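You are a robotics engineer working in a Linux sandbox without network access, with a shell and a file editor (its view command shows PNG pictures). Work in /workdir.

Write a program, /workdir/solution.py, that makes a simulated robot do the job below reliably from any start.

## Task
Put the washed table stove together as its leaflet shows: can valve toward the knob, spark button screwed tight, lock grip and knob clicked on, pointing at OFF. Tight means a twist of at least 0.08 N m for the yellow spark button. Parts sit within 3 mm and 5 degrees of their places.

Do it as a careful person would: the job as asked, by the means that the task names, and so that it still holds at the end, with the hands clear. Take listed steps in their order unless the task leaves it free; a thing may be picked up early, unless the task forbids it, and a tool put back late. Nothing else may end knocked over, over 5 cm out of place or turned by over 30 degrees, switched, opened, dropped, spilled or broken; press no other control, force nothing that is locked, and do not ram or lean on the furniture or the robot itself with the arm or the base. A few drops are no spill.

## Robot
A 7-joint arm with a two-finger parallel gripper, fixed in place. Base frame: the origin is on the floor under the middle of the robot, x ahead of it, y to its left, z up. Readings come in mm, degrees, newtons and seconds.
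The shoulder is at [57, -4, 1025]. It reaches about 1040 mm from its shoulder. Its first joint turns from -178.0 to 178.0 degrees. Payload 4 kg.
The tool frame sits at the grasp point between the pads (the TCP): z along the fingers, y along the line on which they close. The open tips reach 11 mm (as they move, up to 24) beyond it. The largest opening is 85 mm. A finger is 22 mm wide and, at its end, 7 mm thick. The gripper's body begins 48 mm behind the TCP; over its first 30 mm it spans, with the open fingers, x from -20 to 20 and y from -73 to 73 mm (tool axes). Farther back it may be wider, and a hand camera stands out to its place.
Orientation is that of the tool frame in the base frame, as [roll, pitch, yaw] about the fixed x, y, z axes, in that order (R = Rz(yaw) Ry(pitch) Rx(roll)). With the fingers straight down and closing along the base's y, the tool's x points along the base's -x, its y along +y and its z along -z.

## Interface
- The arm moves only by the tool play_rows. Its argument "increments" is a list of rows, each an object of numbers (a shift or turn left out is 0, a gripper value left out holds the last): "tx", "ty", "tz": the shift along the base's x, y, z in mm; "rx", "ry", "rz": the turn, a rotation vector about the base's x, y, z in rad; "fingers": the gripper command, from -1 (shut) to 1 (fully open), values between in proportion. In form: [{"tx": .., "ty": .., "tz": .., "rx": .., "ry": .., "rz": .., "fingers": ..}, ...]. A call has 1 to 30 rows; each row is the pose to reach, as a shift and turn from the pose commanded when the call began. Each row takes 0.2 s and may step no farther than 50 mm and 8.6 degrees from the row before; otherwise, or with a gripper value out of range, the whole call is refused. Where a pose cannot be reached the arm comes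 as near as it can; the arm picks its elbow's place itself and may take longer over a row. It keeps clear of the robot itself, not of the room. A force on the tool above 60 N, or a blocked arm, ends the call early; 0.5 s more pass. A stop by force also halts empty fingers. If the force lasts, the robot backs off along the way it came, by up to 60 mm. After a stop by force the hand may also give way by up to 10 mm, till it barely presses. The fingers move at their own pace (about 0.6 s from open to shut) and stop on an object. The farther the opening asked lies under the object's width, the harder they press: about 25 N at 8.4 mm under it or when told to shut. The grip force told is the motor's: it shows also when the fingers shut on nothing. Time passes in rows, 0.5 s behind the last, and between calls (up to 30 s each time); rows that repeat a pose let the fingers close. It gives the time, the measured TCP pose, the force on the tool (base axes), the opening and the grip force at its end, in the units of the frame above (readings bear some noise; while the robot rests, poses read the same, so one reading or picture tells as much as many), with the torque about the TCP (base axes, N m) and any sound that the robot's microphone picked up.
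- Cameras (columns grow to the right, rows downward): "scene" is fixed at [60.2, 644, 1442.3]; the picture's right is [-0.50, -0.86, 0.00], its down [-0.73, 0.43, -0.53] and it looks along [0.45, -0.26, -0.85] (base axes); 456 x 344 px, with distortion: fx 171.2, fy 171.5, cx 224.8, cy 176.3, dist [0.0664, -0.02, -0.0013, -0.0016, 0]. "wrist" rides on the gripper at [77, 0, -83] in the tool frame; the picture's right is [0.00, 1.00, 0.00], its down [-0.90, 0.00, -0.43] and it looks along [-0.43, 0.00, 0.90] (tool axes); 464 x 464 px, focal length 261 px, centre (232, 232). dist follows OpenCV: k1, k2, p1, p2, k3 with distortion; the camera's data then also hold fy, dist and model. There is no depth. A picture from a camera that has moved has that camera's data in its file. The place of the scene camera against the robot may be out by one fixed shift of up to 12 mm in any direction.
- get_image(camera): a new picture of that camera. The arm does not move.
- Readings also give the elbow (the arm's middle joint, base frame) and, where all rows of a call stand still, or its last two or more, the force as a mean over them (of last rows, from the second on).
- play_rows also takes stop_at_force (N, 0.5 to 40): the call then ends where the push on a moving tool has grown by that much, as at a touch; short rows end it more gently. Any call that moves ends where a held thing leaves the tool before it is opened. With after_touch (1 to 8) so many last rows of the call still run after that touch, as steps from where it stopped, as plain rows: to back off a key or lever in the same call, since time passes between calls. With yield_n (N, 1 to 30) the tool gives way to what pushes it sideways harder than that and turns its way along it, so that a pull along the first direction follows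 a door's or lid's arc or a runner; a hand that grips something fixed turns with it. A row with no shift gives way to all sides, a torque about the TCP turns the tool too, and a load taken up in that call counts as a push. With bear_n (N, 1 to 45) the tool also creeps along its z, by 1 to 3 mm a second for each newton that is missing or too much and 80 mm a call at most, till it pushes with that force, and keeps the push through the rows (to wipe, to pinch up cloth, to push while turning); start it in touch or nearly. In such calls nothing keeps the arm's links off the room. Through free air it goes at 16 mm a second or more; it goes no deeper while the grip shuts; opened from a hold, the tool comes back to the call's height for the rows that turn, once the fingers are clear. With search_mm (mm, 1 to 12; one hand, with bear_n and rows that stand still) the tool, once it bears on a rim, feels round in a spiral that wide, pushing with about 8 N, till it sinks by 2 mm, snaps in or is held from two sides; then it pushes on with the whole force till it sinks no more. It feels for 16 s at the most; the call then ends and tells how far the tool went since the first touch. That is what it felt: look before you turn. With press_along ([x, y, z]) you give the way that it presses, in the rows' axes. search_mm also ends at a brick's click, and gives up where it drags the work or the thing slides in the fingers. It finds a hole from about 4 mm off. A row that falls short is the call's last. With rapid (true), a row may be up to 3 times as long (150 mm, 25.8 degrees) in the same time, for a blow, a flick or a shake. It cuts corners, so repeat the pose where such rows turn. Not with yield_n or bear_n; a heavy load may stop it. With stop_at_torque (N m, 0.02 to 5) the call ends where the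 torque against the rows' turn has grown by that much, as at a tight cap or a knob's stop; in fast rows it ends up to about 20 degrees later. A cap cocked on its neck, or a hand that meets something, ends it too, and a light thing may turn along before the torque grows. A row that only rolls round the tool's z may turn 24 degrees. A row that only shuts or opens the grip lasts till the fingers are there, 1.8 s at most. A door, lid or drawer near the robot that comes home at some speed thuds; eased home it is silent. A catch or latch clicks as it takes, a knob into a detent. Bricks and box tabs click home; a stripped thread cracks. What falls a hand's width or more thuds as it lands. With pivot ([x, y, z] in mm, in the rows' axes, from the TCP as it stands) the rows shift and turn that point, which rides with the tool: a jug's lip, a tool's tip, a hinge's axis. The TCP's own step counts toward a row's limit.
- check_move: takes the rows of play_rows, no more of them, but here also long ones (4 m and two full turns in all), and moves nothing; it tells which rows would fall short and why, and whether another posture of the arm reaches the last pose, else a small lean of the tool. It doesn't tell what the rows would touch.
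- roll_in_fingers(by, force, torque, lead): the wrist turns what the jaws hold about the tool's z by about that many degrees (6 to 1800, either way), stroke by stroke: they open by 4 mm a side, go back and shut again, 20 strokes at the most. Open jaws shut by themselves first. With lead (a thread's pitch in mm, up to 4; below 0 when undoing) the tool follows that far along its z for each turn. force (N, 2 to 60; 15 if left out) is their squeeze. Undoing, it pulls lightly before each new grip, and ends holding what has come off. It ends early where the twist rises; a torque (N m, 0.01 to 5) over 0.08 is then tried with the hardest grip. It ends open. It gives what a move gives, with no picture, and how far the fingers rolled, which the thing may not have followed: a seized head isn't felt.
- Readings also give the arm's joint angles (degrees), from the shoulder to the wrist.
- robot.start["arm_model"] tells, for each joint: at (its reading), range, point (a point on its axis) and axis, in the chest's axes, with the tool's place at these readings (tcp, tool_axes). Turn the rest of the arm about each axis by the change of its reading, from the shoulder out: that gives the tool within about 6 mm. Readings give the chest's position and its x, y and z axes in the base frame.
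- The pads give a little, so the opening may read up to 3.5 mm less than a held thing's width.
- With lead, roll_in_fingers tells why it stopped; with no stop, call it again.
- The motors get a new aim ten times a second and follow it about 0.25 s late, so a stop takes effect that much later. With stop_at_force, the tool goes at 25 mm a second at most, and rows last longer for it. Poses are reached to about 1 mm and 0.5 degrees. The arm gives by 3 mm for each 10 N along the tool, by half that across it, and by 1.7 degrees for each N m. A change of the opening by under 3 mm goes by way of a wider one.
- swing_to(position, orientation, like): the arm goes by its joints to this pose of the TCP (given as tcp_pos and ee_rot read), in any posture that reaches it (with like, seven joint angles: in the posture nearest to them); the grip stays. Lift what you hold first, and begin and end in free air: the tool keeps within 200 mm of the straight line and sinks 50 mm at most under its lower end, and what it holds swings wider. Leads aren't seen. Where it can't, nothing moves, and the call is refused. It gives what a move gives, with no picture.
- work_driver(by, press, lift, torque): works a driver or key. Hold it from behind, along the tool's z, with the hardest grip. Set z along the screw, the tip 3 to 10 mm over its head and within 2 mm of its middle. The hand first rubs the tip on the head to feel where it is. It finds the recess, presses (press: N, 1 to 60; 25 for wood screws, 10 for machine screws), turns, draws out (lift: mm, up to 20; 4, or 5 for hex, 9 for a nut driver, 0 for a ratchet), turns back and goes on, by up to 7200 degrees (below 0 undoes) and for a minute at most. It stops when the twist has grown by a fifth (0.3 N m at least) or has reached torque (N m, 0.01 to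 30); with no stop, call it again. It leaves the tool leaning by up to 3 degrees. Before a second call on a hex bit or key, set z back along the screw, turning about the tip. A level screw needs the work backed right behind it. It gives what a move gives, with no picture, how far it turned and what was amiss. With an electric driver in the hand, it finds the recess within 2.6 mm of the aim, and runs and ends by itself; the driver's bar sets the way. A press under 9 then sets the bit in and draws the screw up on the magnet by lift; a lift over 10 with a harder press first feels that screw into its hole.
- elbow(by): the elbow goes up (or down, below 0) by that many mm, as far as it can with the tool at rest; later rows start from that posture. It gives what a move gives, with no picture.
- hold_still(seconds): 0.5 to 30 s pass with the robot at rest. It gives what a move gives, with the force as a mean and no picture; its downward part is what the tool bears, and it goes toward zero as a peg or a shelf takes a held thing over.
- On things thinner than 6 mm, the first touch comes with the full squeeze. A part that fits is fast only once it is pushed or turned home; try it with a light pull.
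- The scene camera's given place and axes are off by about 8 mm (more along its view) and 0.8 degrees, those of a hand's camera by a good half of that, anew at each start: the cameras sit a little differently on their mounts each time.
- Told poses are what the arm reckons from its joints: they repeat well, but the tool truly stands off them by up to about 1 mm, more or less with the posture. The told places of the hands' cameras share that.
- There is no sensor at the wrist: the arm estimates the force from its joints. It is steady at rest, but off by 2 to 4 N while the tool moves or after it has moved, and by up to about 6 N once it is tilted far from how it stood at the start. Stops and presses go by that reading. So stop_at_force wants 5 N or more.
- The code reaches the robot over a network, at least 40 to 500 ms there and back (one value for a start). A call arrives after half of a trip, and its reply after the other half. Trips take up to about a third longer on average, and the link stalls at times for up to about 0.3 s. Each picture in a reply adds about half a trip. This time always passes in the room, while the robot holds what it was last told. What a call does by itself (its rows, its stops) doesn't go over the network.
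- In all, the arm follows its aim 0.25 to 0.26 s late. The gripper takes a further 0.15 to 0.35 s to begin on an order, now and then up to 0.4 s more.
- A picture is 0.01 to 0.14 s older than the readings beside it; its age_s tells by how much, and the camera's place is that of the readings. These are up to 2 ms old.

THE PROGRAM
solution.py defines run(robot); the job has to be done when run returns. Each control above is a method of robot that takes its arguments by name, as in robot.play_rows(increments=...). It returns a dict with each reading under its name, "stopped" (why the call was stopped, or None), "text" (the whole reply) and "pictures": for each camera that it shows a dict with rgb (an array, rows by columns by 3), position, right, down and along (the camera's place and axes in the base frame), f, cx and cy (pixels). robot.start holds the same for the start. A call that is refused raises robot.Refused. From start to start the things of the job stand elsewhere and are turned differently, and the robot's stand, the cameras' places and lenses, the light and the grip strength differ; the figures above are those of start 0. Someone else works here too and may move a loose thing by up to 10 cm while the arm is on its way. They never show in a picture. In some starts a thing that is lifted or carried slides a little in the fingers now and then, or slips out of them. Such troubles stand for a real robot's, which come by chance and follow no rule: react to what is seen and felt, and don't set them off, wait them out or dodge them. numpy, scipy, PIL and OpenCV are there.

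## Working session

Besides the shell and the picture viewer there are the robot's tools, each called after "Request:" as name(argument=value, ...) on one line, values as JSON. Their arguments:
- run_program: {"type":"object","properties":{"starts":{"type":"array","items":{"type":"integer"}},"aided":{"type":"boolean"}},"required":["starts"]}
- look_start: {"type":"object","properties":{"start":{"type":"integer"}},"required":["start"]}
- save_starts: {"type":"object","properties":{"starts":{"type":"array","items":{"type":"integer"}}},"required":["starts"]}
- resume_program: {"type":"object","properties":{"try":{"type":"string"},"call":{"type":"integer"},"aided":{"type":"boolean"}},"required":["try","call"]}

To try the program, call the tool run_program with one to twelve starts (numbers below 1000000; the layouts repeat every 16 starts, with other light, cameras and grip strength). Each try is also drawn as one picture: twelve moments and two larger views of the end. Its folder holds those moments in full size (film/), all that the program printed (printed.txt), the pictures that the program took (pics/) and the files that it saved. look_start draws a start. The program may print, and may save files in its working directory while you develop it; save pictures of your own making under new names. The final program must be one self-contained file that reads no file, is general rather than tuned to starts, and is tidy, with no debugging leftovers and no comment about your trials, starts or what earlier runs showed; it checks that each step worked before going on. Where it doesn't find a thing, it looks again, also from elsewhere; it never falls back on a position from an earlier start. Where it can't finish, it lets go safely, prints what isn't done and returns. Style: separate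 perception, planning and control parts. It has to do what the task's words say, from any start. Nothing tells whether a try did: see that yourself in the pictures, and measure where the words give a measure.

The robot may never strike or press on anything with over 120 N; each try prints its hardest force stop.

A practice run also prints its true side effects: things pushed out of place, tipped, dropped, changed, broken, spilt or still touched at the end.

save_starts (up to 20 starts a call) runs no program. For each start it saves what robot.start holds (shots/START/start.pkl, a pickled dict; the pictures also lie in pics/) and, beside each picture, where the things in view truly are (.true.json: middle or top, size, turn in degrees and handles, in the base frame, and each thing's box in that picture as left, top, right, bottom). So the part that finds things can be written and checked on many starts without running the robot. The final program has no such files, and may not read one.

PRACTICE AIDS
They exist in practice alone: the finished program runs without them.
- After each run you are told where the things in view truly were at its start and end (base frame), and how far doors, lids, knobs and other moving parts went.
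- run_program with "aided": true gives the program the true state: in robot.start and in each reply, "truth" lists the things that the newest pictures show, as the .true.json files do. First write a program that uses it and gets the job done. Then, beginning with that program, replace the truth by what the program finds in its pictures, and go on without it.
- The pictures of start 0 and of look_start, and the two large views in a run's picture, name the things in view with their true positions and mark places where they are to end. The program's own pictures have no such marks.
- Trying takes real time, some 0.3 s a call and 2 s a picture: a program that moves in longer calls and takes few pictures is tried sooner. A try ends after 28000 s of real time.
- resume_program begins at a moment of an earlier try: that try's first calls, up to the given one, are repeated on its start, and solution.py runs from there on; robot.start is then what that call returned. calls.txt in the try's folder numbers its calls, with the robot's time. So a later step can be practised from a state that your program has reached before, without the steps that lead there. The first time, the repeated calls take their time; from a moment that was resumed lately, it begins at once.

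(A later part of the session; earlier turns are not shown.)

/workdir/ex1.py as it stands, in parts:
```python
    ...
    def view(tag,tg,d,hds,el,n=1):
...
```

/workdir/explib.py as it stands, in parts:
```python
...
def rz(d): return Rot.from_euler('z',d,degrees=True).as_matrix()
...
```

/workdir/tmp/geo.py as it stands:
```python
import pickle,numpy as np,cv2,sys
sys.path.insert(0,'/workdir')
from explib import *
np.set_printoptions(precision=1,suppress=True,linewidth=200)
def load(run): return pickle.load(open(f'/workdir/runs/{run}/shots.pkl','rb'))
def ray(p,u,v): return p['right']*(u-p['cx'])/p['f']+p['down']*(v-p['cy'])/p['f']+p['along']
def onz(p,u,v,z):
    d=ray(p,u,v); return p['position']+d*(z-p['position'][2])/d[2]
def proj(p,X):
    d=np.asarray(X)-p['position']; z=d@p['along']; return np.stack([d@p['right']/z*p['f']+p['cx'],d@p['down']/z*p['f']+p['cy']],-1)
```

View /workdir/tmp/v.png

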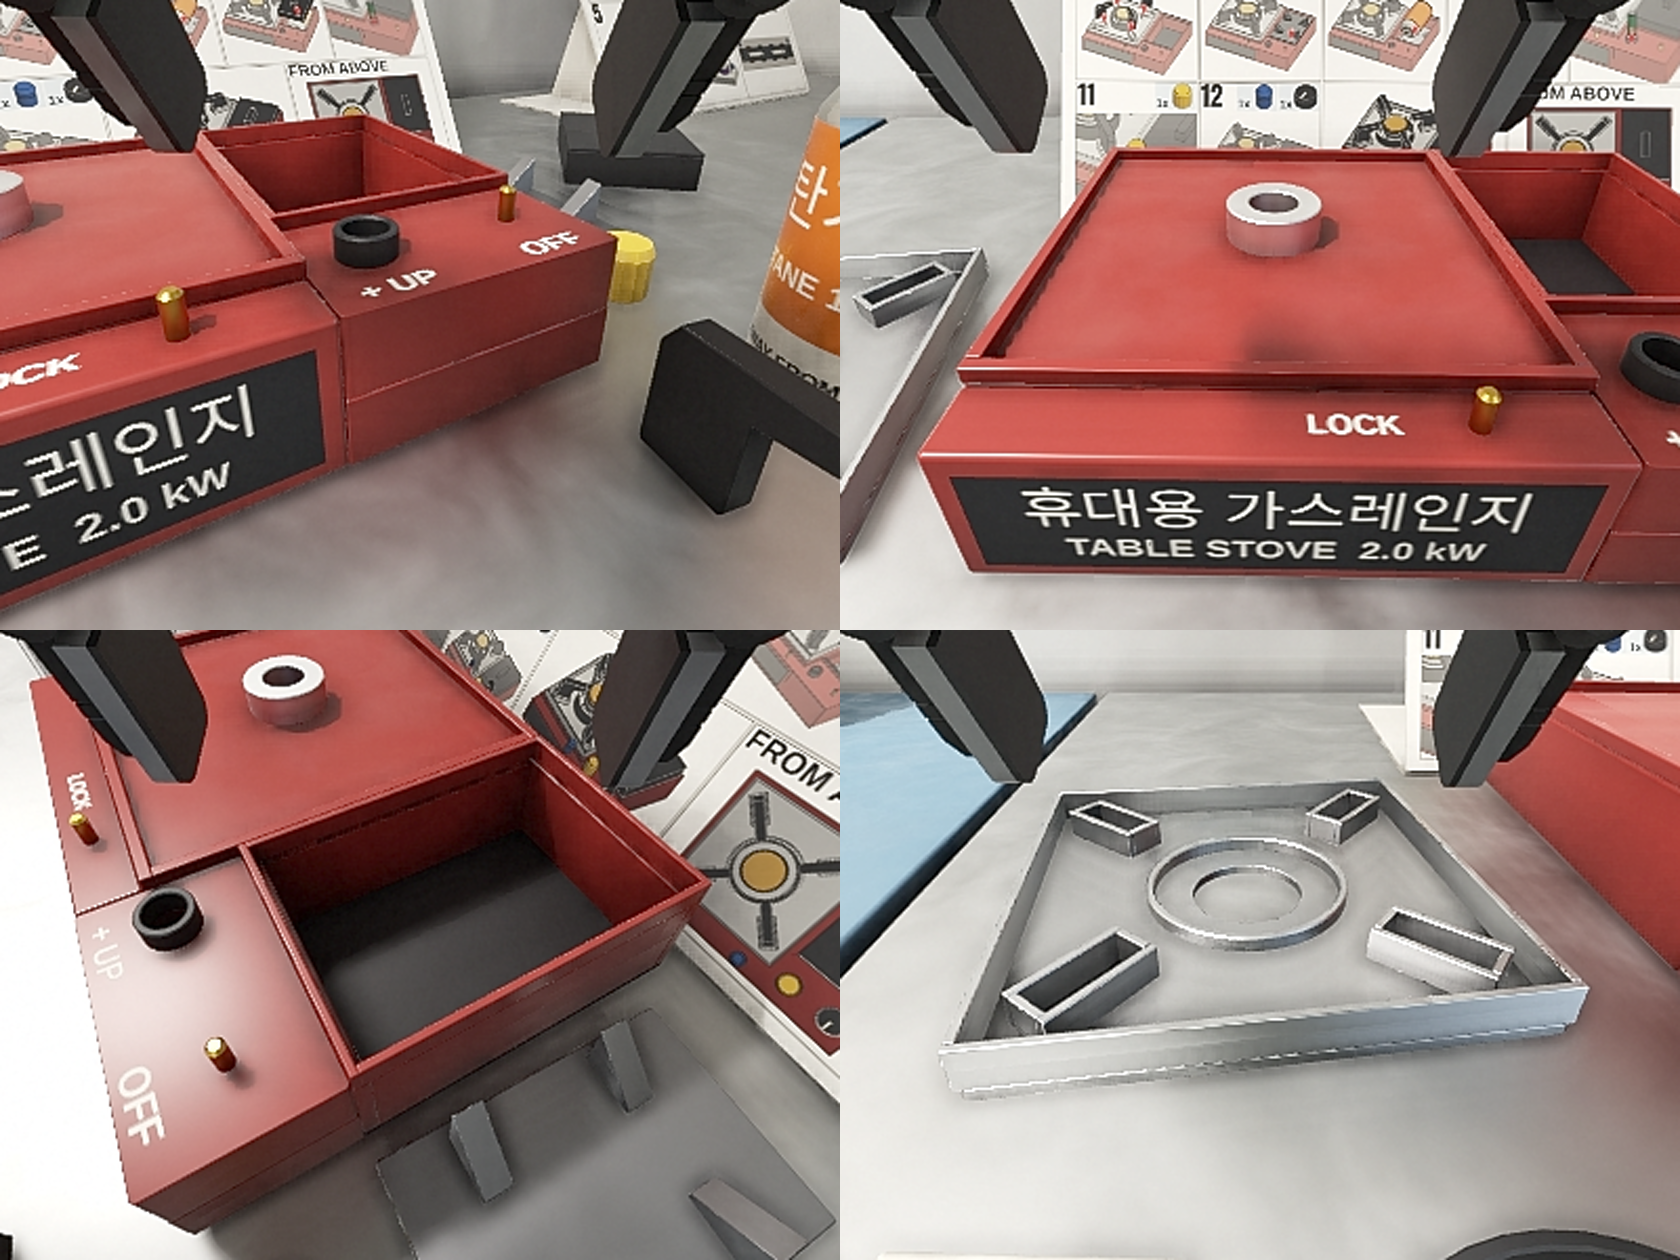

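```bash
mkdir -p /workdir/src; cd /workdir/src; cat > a_geo.py <<'E'
import itertools

import cv2
import numpy as np
from scipy import ndimage
from scipy.spatial import ConvexHull
from scipy.spatial.transform import Rotation


# ======================================================================================
# Geometry. A pose is a 4 x 4 matrix; lengths are in mm and angles in degrees.
# ======================================================================================

def shift(x=0.0, y=0.0, z=0.0):
    pose = np.eye(4)
    pose[:3, 3] = x, y, z
    return pose


def turn(x=0.0, y=0.0, z=0.0):
    """The turn with this rotation vector."""
    pose = np.eye(4)
    pose[:3, :3] = cv2.Rodrigues(np.radians([float(x), float(y), float(z)]))[0]
    return pose


def twist(six):
    return shift(*six[:3]) @ turn(*six[3:])


def flat(x, y, z, yaw=0.0):
    return shift(x, y, z) @ turn(z=yaw)


def inverse(pose):
    back = np.eye(4)
    back[:3, :3] = pose[:3, :3].T
    back[:3, 3] = -pose[:3, :3].T @ pose[:3, 3]
    return back


def carry(pose, points):
    return np.asarray(points, float) @ pose[:3, :3].T + pose[:3, 3]


def rotation_vector(pose):
    return Rotation.from_matrix(pose[:3, :3]).as_rotvec(degrees=True)


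def yaw_of(pose):
    return np.degrees(np.arctan2(pose[1, 0], pose[0, 0]))


def tilt_of(pose):
    return np.degrees(np.arccos(np.clip(pose[2, 2], -1, 1)))


def wrap(angle, period=360.0):
    return (angle + period / 2) % period - period / 2


def gap(a, b):
    return np.linalg.norm(a[:3, 3] - b[:3, 3])


def unit(vectors):
    return vectors / np.maximum(np.linalg.norm(vectors, axis=-1, keepdims=True), 1e-9)


def circle(radius, z, count):
    angle = np.arange(count) * 2 * np.pi / count
    return np.c_[radius * np.cos(angle), radius * np.sin(angle), np.full(count, z)]


def rectangle(x0, x1, y0, y1, z):
    return np.array([[x0, y0, z], [x1, y0, z], [x1, y1, z], [x0, y1, z]], float)
E
cd ../tmp; cat > tri.py <<'E'
from geo import *
def tri(obs):
    A=np.zeros((3,3));b=np.zeros(3)
    for p,u,v in obs:
        d=ray(p,u,v);d/=np.linalg.norm(d);M=np.eye(3)-np.outer(d,d);A+=M;b+=M@p['position']
    return np.linalg.solve(A,b)
E
python3 -c "
from tri import *
S=load('004_start8')
for s in S[:3]:
    R=Rot.from_euler('xyz',s['ee_rot'],degrees=True).as_matrix()
    print(np.round(R.T@(s['position']-s['tcp_pos']),2).tolist(),np.round(R.T@s['along'],4).tolist(),np.round(R.T@s['right'],4).tolist())
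C=np.array([323,489,740.]);L=lambda X:rz(43)@(X-C)
f0=lambda u,v:(S[0],u/2,v/2+40); f1=lambda u,v:(S[1],(u-928)/2,v/2+40); f2=lambda u,v:(S[2],u/2,(v-768)/2+40); f3=lambda u,v:(S[3],(u-928)/2,(v-768)/2+40)
for n,o in dict(sock=[f0(466,351),f1(1019,423),f2(38,838)],bayBR=[f0(911,152),f1(1524,202)],bayFR=[f0(908,481),f1(1519,562),f2(674,1037)],FR=[f0(897,617),f1(1514,709),f2(665,1227)],knob=[f0(863,552),f1(1458,643),f2(600,1129)],lock=[f0(588,598),f1(1160,693),f2(220,1190)],tube=[f1(1313,643),f2(414,1131)],seam=[f0(667,611),f1(1262,704),f2(350,1222)],floorBR=[f0(816,206),f1(1485,250)]).items(): print(n,L(tri(o)))
for n,(u,v,z) in dict(BL=(262,143,62),BLin=(272,154,62),BRin=(667,159,62),FRin=(662,550,62),FRout=(668,562,62),bayBLin=(683,156,62),sockR=(514,351,74),holeR=(490,351,74)).items(): print(n,L(onz(*f0(u,v),740+z)))
C=np.array([133,693,740.]);L=lambda X:rz(40)@(X-C)
for n,(u,v,z) in dict(c1=(1188,956,18),c2=(1596,940,18),c3=(1205,1360,18),seatL=(1310,1150,8),seatR=(1492,1150,8),holeL=(1350,1150,2),holeR=(1451,1150,2),s1=(1545,962,14),s2=(1576,992,14),s3=(1508,1067,14),s4=(1477,1037,14)).items():
    p=L(onz(*f3(u,v),740+z)); print(n,p,rz(-45)@p)
"
```

```text
[77.37, -0.11, -82.73] [-0.4287, -0.0002, 0.9034] [0.0008, 1.0, 0.0006]
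[77.13, -0.05, -82.74] [-0.4285, -0.0002, 0.9036] [0.0008, 0.9999, 0.0007]
[77.54, -0.24, -82.43] [-0.4288, -0.0005, 0.9034] [0.0009, 1.0, 0.0009]
sock [-49.2  15.3  78.1]
bayBR [148.5 105.3  68. ]
bayFR [147.4 -41.4  67.2]
FR [ 146.2 -103.5   63. ]
knob [121.9 -71.1  74. ]
lock [  4.  -91.2  73.2]
tube [ 64.  -72.5  71. ]
seam [  42.1 -101.8   62.7]
floorBR [142.2  99.7  14.7]
BL [-142.5  110.6   62. ]
BLin [-137.9  105.6   62. ]
BRin [ 42.2 104.1  62. ]
FRin [ 40.2 -73.9  62. ]
FRout [ 43.  -79.4  62. ]
bayBLin [ 49.5 105.5  62. ]
sockR [-28.5  15.4  74. ]
holeR [-38.8  15.4  74. ]
c1 [-82.3  89.7  18. ] [  5.3 121.6  18. ]
c2 [91.  87.7 18. ] [126.4  -2.3  18. ]
c3 [-83.5 -81.5  18. ] [-116.7    1.4   18. ]
seatL [-36.3   5.1   8. ] [-22.1  29.2   8. ]
seatR [44.2  0.9  8. ] [ 31.9 -30.6   8. ]
holeL [-19.1   4.2   2. ] [-10.5  16.5   2. ]
holeR [26.7  1.9  2. ] [ 20.2 -17.6   2. ]
s1 [70.1 80.9 14. ] [106.8   7.6  14. ]
s2 [82.8 67.3 14. ] [106.1 -11.   14. ]
s3 [51.8 36.4 14. ] [ 62.3 -10.9  14. ]
s4 [39.1 50.  14. ] [63.   7.7 14. ]
```

```bash
cd /workdir/src; cat > b_shape.py <<'E'


class Shape:
    """A rigid thing: convex solids, the edges that a picture shows, and round walls with an outline."""

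    def __init__(self, tint=None, spacing=3.0):
        self.tint, self.spacing = tint, spacing
        self.points, self.tangents = np.zeros((0, 3)), np.zeros((0, 3))
        self.planes, self.first_plane = np.zeros((0, 4)), []
        self.corners, self.barrels = [], []

    def solid(self, corners):
        corners = np.asarray(corners, float)
        self.first_plane.append(len(self.planes))
        self.planes = np.r_[self.planes, np.unique(ConvexHull(corners).equations.round(5), axis=0)]
        self.corners.append(corners)
        return self

    def line(self, a, b):
        a, b = np.asarray(a, float), np.asarray(b, float)
        count = self.count(np.linalg.norm(b - a))
        along = (np.arange(count) + 1.0) / (count + 1)
        self.points = np.r_[self.points, a + along[:, None] * (b - a)]
        self.tangents = np.r_[self.tangents, np.tile(unit(b - a), (count, 1))]
        return self

    def count(self, length):
        return max(1, int(length / self.spacing))

    def loop(self, corners):
        for a, b in zip(corners, np.roll(corners, -1, axis=0)):
            self.line(a, b)
        return self

    def hoop(self, radius, z, at=(0, 0)):
        round_ = circle(1.0, 0.0, max(12, self.count(2 * np.pi * radius)))
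        self.points = np.r_[self.points, round_ * radius + [*at, z]]
        self.tangents = np.r_[self.tangents, np.cross([0, 0, 1], round_)]
        return self

    def prism(self, lower, upper):
        self.solid(np.r_[lower, upper]).loop(lower).loop(upper)
        for a, b in zip(lower, upper):
            self.line(a, b)
        return self

    def box(self, x0, x1, y0, y1, z0, z1, edges=True):
        lower, upper = rectangle(x0, x1, y0, y1, z0), rectangle(x0, x1, y0, y1, z1)
        return self.prism(lower, upper) if edges else self.solid(np.r_[lower, upper])

    def walls(self, outer, inner, height):
        """The solid between two loops of corners, from their level upward."""
        for k in range(len(outer)):
            foot = np.array([outer[k - 1], outer[k], inner[k], inner[k - 1]])
            self.solid(np.r_[foot, foot + [0, 0, height]])
        return self

    def rim(self, outer, inner, height):
        self.walls(outer, inner, height)
        return self.loop(outer + [0, 0, height]).loop(inner + [0, 0, height])

    def cylinder(self, radius, z0, z1, bore=0.0, at=(0, 0), top_radius=None):
        top_radius, middle = top_radius or radius, np.array([*at, 0.0])
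        if bore:
            self.walls(circle(radius, z0, 12) + middle, circle(bore * 1.035, z0, 12) + middle, z1 - z0)
            self.hoop(bore, z1, at)
        else:
            self.solid(np.r_[circle(radius, z0, 16), circle(top_radius, z1, 16)] + middle)
        self.barrels.append((middle, radius, z0, top_radius, z1, self.count(1.5 * (z1 - z0))))
        return self.hoop(radius, z0, at).hoop(top_radius, z1, at)

    def edges_from(self, eye):
        """Points and directions of the edges and outlines, as seen from a place in the shape's frame."""
        points, tangents = [self.points], [self.tangents]
        for middle, r0, z0, r1, z1, count in self.barrels:
            away = (eye - middle)[:2]
            distance = np.linalg.norm(away)
            radius = r0 + (r1 - r0) * (eye[2] - z0) / (z1 - z0)
            if distance <= abs(radius) * 1.2:
                continue
            for side in (-1, 1):
                angle = np.arctan2(away[1], away[0]) + side * np.arccos(radius / distance)
                out = np.array([np.cos(angle), np.sin(angle), 0.0])
                a, b = middle + r0 * out + [0, 0, z0], middle + r1 * out + [0, 0, z1]
                points.append(a + ((np.arange(count) + 1.0) / (count + 1))[:, None] * (b - a))
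                tangents.append(np.tile(unit(b - a), (count, 1)))
        return np.concatenate(points), np.concatenate(tangents)

    def hides(self, eye, points, grown=-0.4, beyond=False):
        """Whether the shape, grown by so much, lies on the way from the eye to each point (or beyond it)."""
        height = (self.planes[:, :3] @ eye + self.planes[:, 3] - grown).astype(np.float32)[:, None]
        slope = self.planes[:, :3].astype(np.float32) @ (points - eye).T.astype(np.float32)
        slope[slope == 0] = 1e-9
        crossing = -height / slope
        enter = np.maximum.reduceat(np.where(slope < 0, crossing, 0), self.first_plane)
        leave = np.minimum.reduceat(np.where(slope > 0, crossing, 9 if beyond else 1), self.first_plane)
        return (enter < leave).any(axis=0)

    def distance(self, points):
        """About how far each point lies outside the shape; below zero inside."""
        heights = self.planes[:, :3] @ points.T + self.planes[:, 3:]
        return np.maximum.reduceat(heights, self.first_plane).min(axis=0)


def tip_reach(opening):
    """How far the finger tips reach beyond the TCP."""
    return np.sqrt(57.5 ** 2 - (opening / 2 - 5.5) ** 2) - 33.0


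def hand_shape(opening):
    hand, half, tip = Shape(), opening / 2, tip_reach(opening)
    for side in (-1, 1):
        def slab(width, outline):
            hand.solid([[x, side * y, z] for x in (-width, width) for y, z in outline])
        slab(11, [(half, tip), (half + 7, tip), (half + 8, tip - 38), (half, tip - 38)])
        slab(12, [(half + 7, tip - 13), (half + 14, tip - 22), (half + 31, tip - 48), (half + 31, tip - 58),
                  (half + 2, tip - 46)])
        slab(19, [(half + 14, tip - 40), (half + 3, tip - 38), (half + 1, tip - 46), (8, -80), (half + 31, tip - 60)])
    return hand.box(-37, 37, -42, 42, -140, -62, edges=False)
E
cat > c_see.py <<'E'


class View:
    """One picture of the hand's camera, with the pose and the opening of the hand that took it."""

    def __init__(self, picture, tool, opening):
        self.colour = np.asarray(picture["rgb"], np.float32)
        self.told = np.eye(4)
        self.told[:3] = np.c_[picture["right"], picture["down"], picture["along"], picture["position"]]
        self.told[:3, :3] = Rotation.from_matrix(self.told[:3, :3]).as_matrix()
        self.focal, self.centre = picture["f"], np.array([picture["cx"], picture["cy"]]) - 0.5
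        self.tool, self.hand = tool, hand_shape(opening)

    def pixels(self, points):
        """Where points, given in the camera's frame, show."""
        return points[..., :2] / np.maximum(points[..., 2:], 1.0) * self.focal + self.centre

    def inside(self, pixels, border=3):
        size = np.array(self.colour.shape[1::-1])
        return ((pixels > border) & (pixels < size - 1 - border)).all(axis=-1)


def sample(image, pixels):
    pixels = pixels.astype(np.float32)
    return cv2.remap(image, pixels[..., 0], pixels[..., 1], cv2.INTER_LINEAR, borderMode=cv2.BORDER_REPLICATE)


class Trace:
    """The visible edges of a shape laid over a picture, with the picture's contrast across each of them."""
    STEP = 0.5

    def __init__(self, view, camera, shape, pose, hiders, reach):
        self.view, self.reach = view, reach
        seen = inverse(camera) @ pose
        eye = inverse(seen)[:3, 3]
        points, tangents = shape.edges_from(eye)
        ahead = carry(seen, points)
        pixels = view.pixels(ahead)
        along = view.pixels(carry(seen, points + tangents)) - pixels
        keep = view.inside(pixels) & (ahead[:, 2] > 30)
        keep &= np.linalg.norm(along, axis=1) * ahead[:, 2] > 0.25 * view.focal
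        keep[keep] = ~shape.hides(eye, points[keep])
        for other, place, grown in [(view.hand, view.tool, 2.5)] + [(s, p, 1.0) for s, p in hiders]:
            back = inverse(place)
            keep[keep] = ~other.hides(carry(back, camera[:3, 3]), carry(back @ pose, points[keep]), grown)
        self.keep, self.points, self.pixels = keep, points[keep], pixels[keep]
        along = unit(along[keep])
        self.normals = np.c_[-along[:, 1], along[:, 0]]
        self.steps = np.arange(-reach, reach + 0.1, self.STEP)
        self.contrast = np.zeros((len(self.points), len(self.steps)), np.float32)
        if len(self.points):
            self.measure(along)

    def measure(self, along):
        wide = np.arange(-self.reach - 0.5, self.reach + 0.6, self.STEP)
        line = self.pixels[:, None] + wide[None, :, None] * self.normals[:, None]
        colour = sum(sample(self.view.colour, line + k * along[:, None]) for k in (-1.5, -0.5, 0.5, 1.5)) / 4
        self.contrast = np.linalg.norm(colour[:, 2:] - colour[:, :-2], axis=2) / np.sqrt(3)

    def offsets(self, seen, points=None):
        """How far each edge point moves across its edge if the shape is seen at another pose."""
        pixels = self.view.pixels(carry(seen, self.points if points is None else points))
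        return ((pixels - self.pixels) * self.normals).sum(axis=1)

    def peaks(self, expected, blur):
        """For each edge point the likeliest edge of the picture near its expected offset, and a weight."""
        c, rows = self.contrast, np.arange(len(self.contrast))
        peak = (c[:, 1:-1] >= c[:, :-2]) & (c[:, 1:-1] > c[:, 2:])
        strength = peak * c[:, 1:-1] ** 2 / (c[:, 1:-1] ** 2 + 8.0 ** 2) * (0.5 + 0.5 * c[:, 1:-1] / (c.max(axis=1)[:, None] + 1))
        best = np.argmax(strength * np.exp(-0.5 * ((self.steps[1:-1] - expected[:, None]) / blur) ** 2), axis=1)
        left, middle, right = c[rows, best], c[rows, best + 1], c[rows, best + 2]
        fine = np.clip(0.5 * (right - left) / np.maximum(2 * middle - left - right, 1e-3), -0.5, 0.5)
        return self.steps[best + 1] + fine * self.STEP, strength[rows, best]
E
cd ../tmp; cat > dev.py <<'E'
import pickle,sys,os,glob
for f in ('a_geo','b_shape','c_see'): exec(open(f'/workdir/src/{f}.py').read())
np.set_printoptions(precision=2,suppress=True,linewidth=200)
def tool_of(s):
    T=shift(*s['tcp_pos']); T[:3,:3]=Rotation.from_euler('xyz',s['ee_rot'],degrees=True).as_matrix(); return T
def loadv(run):
    V=[]
    for s in pickle.load(open(f'/workdir/runs/{run}/shots.pkl','rb')):
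        v=View(s,tool_of(s),s['width']); v.tag=s.get('tag'); v.truth=s.get('truth'); V.append(v)
    return V
def tpose(v,name,i=0):
    t=[t for t in v.truth if name in t['name']][i]; return flat(t['centre'][0],t['centre'][1],740,t['yaw'])
def overlay(v,cam,items,sc=3,crop=None,gam=.75,size=None):
    P=[Trace(v,cam,s,p,[],2).pixels for s,p in items]; A=np.concatenate(P)
    if crop is None:
        c=(A.min(0)+A.max(0))/2; r=(A.max(0)-A.min(0)).max()/2+10
    else: c=np.array(crop[:2]);r=crop[2]
    if size: sc=size/(2*r)
    n=int(size or 2*r*sc); M=np.array([[sc,0,-(c[0]-r)*sc],[0,sc,-(c[1]-r)*sc]])
    im=cv2.warpAffine((255*(v.colour[:,:,::-1]/255)**gam).astype(np.uint8),M,(n,n),flags=cv2.INTER_CUBIC)
    for q in A: cv2.circle(im,tuple(((M@[*q,1])*16).astype(int).tolist()),14,(0,255,0),-1,cv2.LINE_AA,4)
    return im
def sheet(ims,cols,fn='/workdir/tmp/v.png'):
    ims=list(ims)
    while len(ims)%cols: ims.append(ims[0]*0)
    cv2.imwrite(fn,np.vstack([np.hstack(ims[i:i+cols]) for i in range(0,len(ims),cols)]))
class Frozen:
    "keeps the sample counts of a shape builder fixed while its dimensions change"
    def __init__(s,build,d):
        s.build=build; s.counts=[]; old=Shape.count
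        def rec(self,l): n=old(self,l); s.counts.append(n); return n
        Shape.count=rec; s.full=build(d); Shape.count=old
    def __call__(s,d):
        it=iter(s.counts); old=Shape.count,Shape.solid
        Shape.count=lambda self,l: next(it); Shape.solid=lambda self,c: self
        r=s.build(d); Shape.count,Shape.solid=old; return r
def dimfit(build,dims,free,obs,poses,mounts,fitmount=False,reaches=(5,3,2,1.5,1.5),psig=(3,3,.3,.05,.05,2),dsig=3.,verbose=True,viewsig=.3):
    "obs: (view,pose key,mount key)"
    dims=dict(dims); pk=list(poses); mk=list(mounts) if fitmount else []; poses=dict(poses); mounts=dict(mounts)
    sig=np.r_[[dsig]*len(free),np.tile(psig,len(pk)),np.tile([5,5,5,.6,.6,.6],len(mk)),[viewsig]*3*len(obs)]; x=np.zeros(len(sig))
    def un(x):
        d=dict(dims); d.update({k:dims[k]+x[i] for i,k in enumerate(free)}); o=len(free)
        P={k:poses[k]@twist(x[o+6*i:o+6*i+6]) for i,k in enumerate(pk)}; o+=6*len(pk)
        M=dict(mounts); M.update({k:mounts[k]@twist(x[o+6*i:o+6*i+6]) for i,k in enumerate(mk)}); o+=6*len(mk)
        return d,P,M,[shift(*x[o+3*i:o+3*i+3])@v.told@M[m] for i,(v,p,m) in enumerate(obs)]
    for r in reaches:
        d,P,M,C=un(x); F=Frozen(build,d)
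        T=[Trace(v,c,F.full,P[p],[],r+1) for (v,p,m),c in zip(obs,C)]
        eyes=[(inverse(P[p])@c)[:3,3] for (v,p,m),c in zip(obs,C)]
        def off(x,sh=None):
            d,P,M,C=un(x); sh=sh or F(d)
            return np.concatenate([t.offsets(inverse(c)@P[p],sh.edges_from(e)[0][t.keep]) for t,(v,p,m),c,e in zip(T,obs,C,eyes)])
        J=np.array([off(x+.02*e,None if i<len(free) else F.full)/.02 for i,e in enumerate(np.eye(len(x)))]).T
        dx=np.zeros(len(x)); sp=np.cumsum([len(t.points) for t in T])[:-1]
        for it in range(8):
            e=J@dx; pw=[t.peaks(a,r/2) for t,a in zip(T,np.split(e,sp))]; y=np.concatenate([a for a,b in pw]); w=np.concatenate([b for a,b in pw])
            w=w/(1+((y-e)/(r/3))**2)**2/.5**2
            Hs=J.T@(J*w[:,None])+np.diag(1/sig**2); dx=np.linalg.solve(Hs,J.T@(w*y)-x/sig**2)
        x=x+dx
    d,P,M,C=un(x); sd=np.sqrt(np.diag(np.linalg.inv(Hs)))
    if verbose:
        print('rms',np.sqrt((w*(y-e)**2).sum()/w.sum()),'n',len(y),'inl',np.mean(abs(y-e)<.6))
        print(' '.join(f'{k}={d[k]:.2f}({sd[i]:.2f})' for i,k in enumerate(free)))
        for k in pk: print(k,P[k][:3,3],rotation_vector(P[k]))
        for k in mk: print('mount',k,M[k][:3,3],rotation_vector(M[k]))
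    return d,P,M,C
E
cat > fit_stove.py <<'E'
from dev import *
from types import SimpleNamespace as NS
def stove(d):
    d=NS(**d); s=Shape(spacing=5)
    s.box(-145,d.seam,-105,105,0,d.zf,False).box(d.seam,145,-105,d.by0,0,d.zf,False)
    s.line((-145,-105,d.zf),(145,-105,d.zf)).line((-145,-105,d.zf),(-145,d.dy0,d.zf)).line((145,-105,d.zf),(145,d.by0,d.zf))
    s.loop(rectangle(-145,145,-105,105,d.zb))
    for x in (-145,145):
        for y in (-105,105): s.line((x,y,d.zb),(x,y,d.zf))
    s.rim(rectangle(d.dx0,d.dx1,d.dy0,d.dy1,d.zf),rectangle(d.ix0,d.ix1,d.iy0,d.iy1,d.zf),d.zr-d.zf)
    s.rim(rectangle(d.bx0,d.bx1,d.by0,d.by1,0),rectangle(d.jx0,d.jx1,d.jy0,d.jy1,0),d.zr2)
    s.loop(rectangle(d.kx0,d.kx1,d.ky0,d.ky1,d.zfl))
    s.cylinder(d.sr,d.zd,d.sz,d.sb,(d.sx,d.sy))
    s.cylinder(d.tr,d.zf,d.tz,d.tb,(d.tx,d.ty))
    s.cylinder(d.kr,d.zf,d.kz,0,(d.kx,d.ky)); s.cylinder(d.lr,d.zf,d.lz,0,(d.lx,d.ly))
    return s
D=dict(seam=42,zf=58,zb=0,zd=58,zr=64,zr2=64,zfl=8,dx0=-144,dx1=43,dy0=-80,dy1=107,ix0=-139,ix1=38,iy0=-75,iy1=102,bx0=44,bx1=146,by0=-42,by1=105,jx0=47.5,jx1=143,jy0=-39,jy1=102,kx0=49,kx1=141,ky0=-37,ky1=100,
 sr=20,sb=10.5,sz=74,sx=-50,sy=14,tr=10.5,tb=8,tz=67,tx=63,ty=-73,kr=3,kz=70,kx=120,ky=-72,lr=3,lz=70,lx=3,ly=-92)
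if __name__=='__main__':
    A=loadv('004_start8');B=loadv('005_start0');C2=loadv('002_start8')
    obs=[(A[i],'a','a') for i in (0,1,2,3,9,15,20,26,27,28,29,30,31,32)]+[(C2[i],'a','a') for i in range(4)]+[(B[12],'b','b')]+[(B[i],'c','b') for i in (13,14,15,16,17,18)]
    P=dict(a=tpose(A[0],'case'),b=tpose(B[0],'case'),c=tpose(B[14],'case')); M=dict(a=np.eye(4),b=np.eye(4))
    d,P,M,C=dimfit(stove,D,[],obs,P,M,True,reaches=(10,7,5,3),psig=(1,1,.1,.01,.01,.5))
    d,P,M,C=dimfit(stove,D,[k for k in D if k not in('seam',)],obs,P,M,True,reaches=(4,3,2,1.5,1.5),psig=(1,1,.1,.01,.01,.5))
    pickle.dump((d,P,M),open('stove.pkl','wb'))
    sheet([overlay(obs[i][0],C[i],[(stove(d),P[obs[i][1]])],size=900) for i in (1,22)],2)
E
time python3 fit_stove.py
```

```text
rms 0.5087891398461158 n 13576 inl 0.5140689451974072

a [322.74 488.76 739.89] [ -0.    -0.02 -42.98]
b [444.86 595.45 740.01] [ -0.     0.01 -48.24]
c [475.05 596.34 739.98] [  0.01   0.01 -48.45]
mount a [-1.09  1.53  3.28] [ 0.01 -0.13 -0.18]
mount b [-4.26  1.92 -2.67] [ 0.23  0.   -0.3 ]
rms 0.22373961383826574 n 14102 inl 0.8056304070344632
zf=57.56(0.30) zb=6.06(0.31) zd=58.70(0.31) zr=63.54(0.30) zr2=63.60(0.30) zfl=9.37(0.33) dx0=-144.97(0.06) dx1=43.03(0.05) dy0=-79.71(0.04) dy1=104.89(0.07) ix0=-140.47(0.07) ix1=40.29(0.06) iy0=-75.29(0.05) iy1=100.12(0.07) bx0=43.01(0.05) bx1=144.95(0.05) by0=-42.14(0.05) by1=104.94(0.08) jx0=43.02(0.05) jx1=141.97(0.06) jy0=-39.04(0.05) jy1=102.26(0.08) kx0=46.07(0.11) kx1=138.88(0.09) ky0=-36.17(0.18) ky1=99.20(0.13) sr=20.17(0.03) sb=10.11(0.06) sz=73.27(0.30) sx=-52.69(0.06) sy=12.69(0.06) tr=10.40(0.04) tb=7.61(0.05) tz=67.35(0.30) tx=61.90(0.06) ty=-74.28(0.05) kr=2.82(0.04) kz=69.66(0.31) kx=120.03(0.08) ky=-72.17(0.06) lr=2.75(0.04) lz=69.49(0.30) lx=1.89(0.07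) ly=-93.30(0.05)
a [323.96 489.46 739.89] [ -0.    -0.02 -43.4 ]
b [445.84 594.99 739.99] [ -0.     0.01 -47.54]
c [474.88 597.16 740.  ] [  0.01  -0.01 -47.86]
mount a [-2.5   0.99  4.56] [-0.   -0.06 -0.15]
mount b [-5.92  1.78 -0.32] [ 0.09  0.41 -0.71]
real	0m9.691s
user	0m12.302s
sys	0m0.317s
```

View /workdir/tmp/v.png

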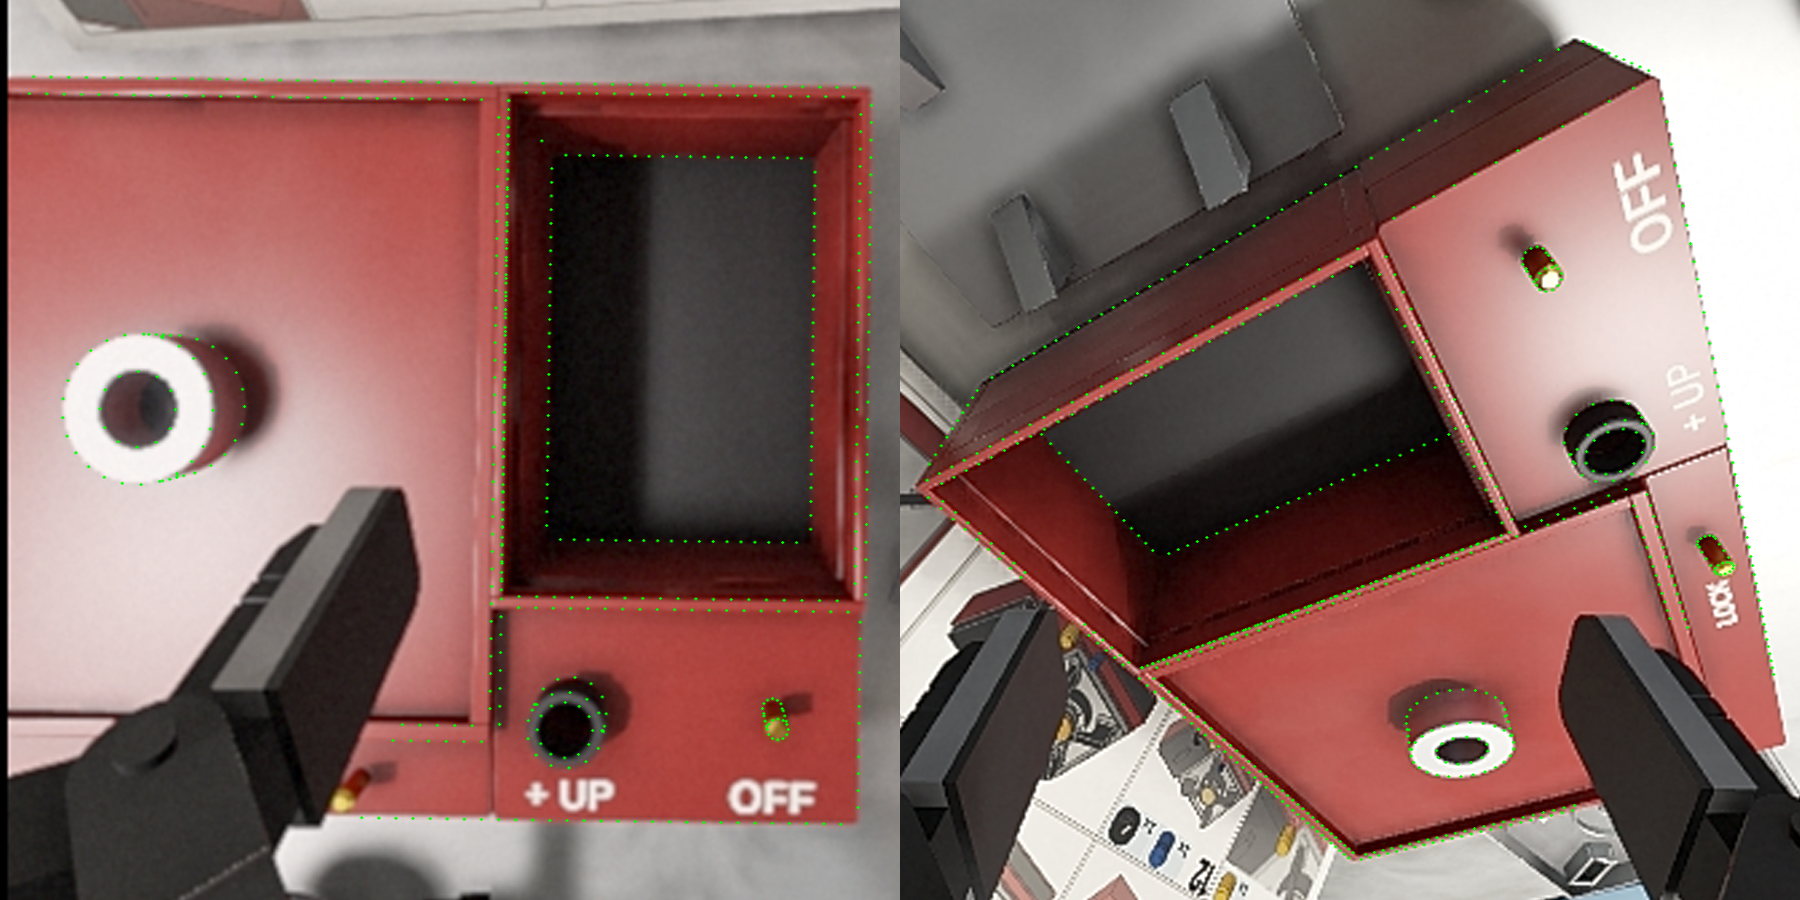

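```bash
cd /workdir/tmp; cat > fit_parts.py <<'E'
from fit_stove import *
d,P,M=pickle.load(open('stove.pkl','rb'))
A=loadv('004_start8');B=loadv('005_start0');C2=loadv('002_start8')
obs=[(A[i],'a','a') for i in (0,1,2,3,9,15,20,26,27,28,29,30,31,32)]+[(C2[i],'a','a') for i in range(4)]+[(B[12],'b','b')]+[(B[i],'c','b') for i in (13,14,15,16,17,18)]
d.update(seam=40,dx1=40,ix1=35.3,bx0=40,zf=58,sz=74,zr=64,zr2=64)
d,P,M,C=dimfit(stove,d,[k for k in D if k not in('seam','zf')],obs,P,M,True,reaches=(2,1.5,1.5),psig=(1,1,1,.01,.01,.5))
pickle.dump((d,P,M),open('stove2.pkl','wb'))
def pan(d):
    d=NS(**d); s=Shape(spacing=4)
    s.rim(rectangle(-d.o,d.o,-d.o,d.o,0),rectangle(-d.i,d.i,-d.i,d.i,0),d.h).loop(rectangle(-d.o,d.o,-d.o,d.o,0))
    s.cylinder(d.so,d.fl,d.sh,d.si).hoop(d.hole,d.fl)
    for k in range(4):
        T=turn(z=45+90*k)
        s.rim(carry(T,rectangle(d.a0,d.a1,-d.aw,d.aw,d.fl)),carry(T,rectangle(d.b0,d.b1,-d.bw,d.bw,d.fl)),d.ah-d.fl)
    return s
def rev(d):
    d=NS(**d); return Shape(spacing=2).cylinder(d.r,d.z0,d.h,getattr(d,'b',0))
def head(d):
    d=NS(**d); return Shape(spacing=2).cylinder(d.r,d.z0,d.h,d.b).cylinder(d.r-.7,d.z0,d.z0+3).cylinder(d.sr,0,d.z0)
def sup(d):
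    d=NS(**d); s=Shape(spacing=2)
    for o in ([(d.f0,0),(d.f1,0),(d.f1,d.c1),(d.c0,d.h),(d.f0,d.h)],[(d.t,d.tz),(d.f0,d.az),(d.f0,d.h),(d.t,d.h)]): s.solid([[x,y,z] for x,z in o for y in (-d.w,d.w)])
    o=[(d.f0,0),(d.f1,0),(d.f1,d.c1),(d.c0,d.h),(d.t,d.h),(d.t,d.tz),(d.f0,d.az)]
    for y in (-d.w,d.w): s.loop(np.array([[x,y,z] for x,z in o]))
    for x,z in o: s.line((x,-d.w,z),(x,d.w,z))
    return s
def cradle(d):
    d=NS(**d); s=Shape(spacing=3).box(-d.x,d.x,-d.y,d.y,0,d.h)
    for sx in (-1,1):
        for sy in (-1,1):
            o=[(d.x0,d.h),(d.x1,d.h),(d.x2,d.z2),(d.x3,d.z3)]
            s.prism(*[np.array([[sx*x,sy*y,z] for x,z in o]) for y in (d.y0,d.y1)])
    return s
def cover(d):
    d=NS(**d); return Shape().box(-d.x,d.x,-d.y,d.y,0,d.h).box(-d.hx,d.hx,-d.hy,d.hy,d.h,d.t)
def can(d):
    d=NS(**d); return Shape().cylinder(d.r,0,d.z1).hoop(d.r,d.zo).cylinder(d.r,d.z1,d.z2,top_radius=d.r2).cylinder(d.cr,d.z3,d.z4).cylinder(d.vr,d.z4,d.z5)
ims=[]
def go(name,build,dims,ia,ib,idx=(0,0),show=(0,),fix=(),**kw):
    obs=[(A[i],'a','a') for i in ia]+[(B[i],'b','b') for i in ib]; print('==',name)
    P=dict(a=tpose(A[0],name,idx[0]),b=tpose(B[0],name,idx[1]))
    if 'head' in name: P['b']=P['b']@shift(z=17)@turn(y=50)@shift(z=-17)
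    d,P,M2,C=dimfit(build,dims,[k for k in dims if k not in fix],obs,P,M,**kw)
    ims.extend(overlay(obs[i][0],C[i],[(build(d),P[obs[i][1]])],size=450) for i in show)
    return d
if __name__=='__main__':
  go('pan',pan,dict(o=86,i=84,h=18,fl=2,so=40,si=37,sh=8,hole=22.5,a0=62,a1=104,aw=9.5,b0=65,b1=101,bw=7,ah=14),[3,0,26,33],[18,19,0],show=(0,4),reaches=(3,2,1.5,1.5))
  go('head',head,dict(r=27,z0=18,h=34,b=20,sr=9),[4,5,7,0],[0,1,2],show=(4,),psig=(3,3,1,1,1,3),reaches=(4,2,1.5,1.5))
  go('cap',rev,dict(r=26,z0=7,h=16),[4,5,7,0],[3,4,5],show=(4,))
  go('ring',rev,dict(r=44,z0=0,h=26,b=41),[5,6],[3,4,1,2],show=(3,))
  go('support',sup,dict(f0=-5,f1=29,c1=43,c0=25,h=48,t=-29,tz=39,az=33,w=6),[8,14,2,13,15],[7,5,6,8],idx=(2,1),show=(2,5))
  go('cradle',cradle,dict(x=45,y=66,h=3,x0=16,x1=36,x2=41,z2=24,x3=38,z3=27.5,y0=29,y1=41),[9,11,1,2,14,15,20],[9,10,16],show=(7,8))
  go('cover',cover,dict(x=48.5,y=70,h=27,hx=6,hy=25,t=45),[10,12,15,19,18],[11,12],show=(5,))
  go('can',can,dict(r=32.5,z1=100,zo=22,z2=116,r2=18,cr=17,z3=117,z4=122,vr=2.5,z5=130),[14,13,15,11],[8,7,13],show=(4,),reaches=(6,3,2,1.5))
  sheet(ims,4)
E
time python3 fit_parts.py
```

```text
rms 0.23709021672440386 n 14045 inl 0.7759344962620149
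zb=6.49(0.09) zd=59.07(0.12) zr=63.89(0.05) zr2=64.00(0.05) zfl=9.79(0.15) dx0=-144.93(0.06) dx1=40.14(0.06) dy0=-79.67(0.04) dy1=104.98(0.07) ix0=-140.43(0.07) ix1=34.93(0.05) iy0=-75.27(0.05) iy1=100.22(0.07) bx0=40.46(0.07) bx1=144.93(0.05) by0=-42.12(0.05) by1=105.02(0.08) jx0=42.97(0.05) jx1=141.96(0.06) jy0=-39.01(0.06) jy1=102.35(0.08) kx0=46.01(0.11) kx1=138.85(0.09) ky0=-36.13(0.18) ky1=99.25(0.13) sr=20.15(0.03) sb=10.14(0.06) sz=73.69(0.07) sx=-52.71(0.06) sy=12.72(0.06) tr=10.41(0.04) tb=7.57(0.05) tz=67.77(0.07) tx=61.82(0.06) ty=-74.25(0.05) kr=2.82(0.04) kz=70.11(0.11) kx=119.95(0.07) ky=-72.15(0.06) lr=2.84(0.03) lz=69.96(0.08) lx=1.87(0.07) ly=-93.22(0.05)
a [323.81 489.7  739.2 ] [ -0.    -0.02 -43.4 ]
b [445.88 594.93 739.92] [ -0.     0.01 -47.49]
c [474.84 597.19 740.13] [  0.01  -0.01 -47.83]
mount a [-2.69  0.79  4.71] [-0.02 -0.06 -0.16]
mount b [-5.85  2.18 -0.6 ] [ 0.09  0.4  -0.75]
== pan
rms 0.21502569398507665 n 4402 inl 0.8223534756928669
o=84.25(0.08) i=84.20(0.08) h=17.50(0.05) fl=4.51(0.08) so=38.36(0.05) si=38.37(0.06) sh=9.41(0.07) hole=22.03(0.07) a0=60.17(0.10) a1=102.31(0.19) aw=8.23(0.04) b0=63.86(0.18) b1=98.71(0.12) bw=8.23(0.05) ah=15.61(0.06)
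a [134.95 692.99 739.19] [  0.01   0.02 -40.57]
b [259.26 789.21 739.76] [  0.12  -0.12 -38.73]
== head
rms 0.2822547366134218 n 1778 inl 0.5854893138357705
r=26.63(0.05) z0=18.70(0.19) h=33.06(0.19) b=20.46(0.05) sr=8.47(0.11)
a [174.05 385.78 740.65] [  0.12   1.17 -43.99]
b [ 64.98 740.66 746.23] [-24.48  45.74  52.35]
== cap
rms 0.2643289514315639 n 840 inl 0.7488095238095238
r=25.51(0.04) z0=5.87(0.31) h=13.65(0.30)
a [117.4  431.78 739.83] [  0.     0.   -44.99]
b [216.43 549.03 740.13] [  -0.01    0.02 -147.01]
== ring
rms 0.2213055261022471 n 1855 inl 0.8183288409703504
r=43.75(0.05) z0=-0.11(0.30) h=25.37(0.28) b=41.19(0.05)
a [ 37.44 484.48 739.62] [-0.03 -0.01 40.01]
b [160.82 624.51 740.38] [ -0.    -0.07 -45.01]
== support
rms 0.20053412880900295 n 1034 inl 0.8007736943907157
f0=-4.58(1.23) f1=28.70(1.23) c1=39.95(0.30) c0=23.15(1.23) h=47.35(0.13) t=-28.49(1.23) tz=37.98(0.18) az=33.77(0.20) w=5.50(0.04)
a [349.31 232.41 739.87] [   0.      0.02 -126.99]
b [411.77 386.58 740.55] [ 0.   -0.01 33.12]Traceback (most recent call last):
  File "/workdir/tmp/fit_parts.py", line 51, in <module>
    go('support',sup,dict(f0=-5,f1=29,c1=43,c0=25,h=48,t=-29,tz=39,az=33,w=6),[8,14,2,13,15],[7,5,6,8],idx=(2,1),show=(2,5))
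    ~~^^^^^^^^^^^^^^^^^^^^^^^^^^^^^^^^^^^^^^^^^^^^^^^^^^^^^^^^^^^^^^^^^^^^^^^^^^^^^^^^^^^^^^^^^^^^^^^^^^^^^^^^^^^^^^^^^^^^^^
  File "/workdir/tmp/fit_parts.py", line 44, in go
    ims.extend(overlay(obs[i][0],C[i],[(build(d),P[obs[i][1]])],size=450) for i in show)
    ~~~~~~~~~~^^^^^^^^^^^^^^^^^^^^^^^^^^^^^^^^^^^^^^^^^^^^^^^^^^^^^^^^^^^^^^^^^^^^^^^^^^
  File "/workdir/tmp/fit_parts.py", line 44, in <genexpr>
    ims.extend(overlay(obs[i][0],C[i],[(build(d),P[obs[i][1]])],size=450) for i in show)
               ~~~~~~~^^^^^^^^^^^^^^^^^^^^^^^^^^^^^^^^^^^^^^^^^^^^^^^^^^^
  File "/workdir/tmp/dev.py", line 16, in overlay
    c=(A.min(0)+A.max(0))/2; r=(A.max(0)-A.min(0)).max()/2+10
       ~~~~~^^^
    return umr_minimum(a, axis, None, out, keepdims, initial, where)
ValueError: zero-size array to reduction operation minimum which has no identity

real	0m4.950s
user	0m6.944s
sys	0m0.251s
```

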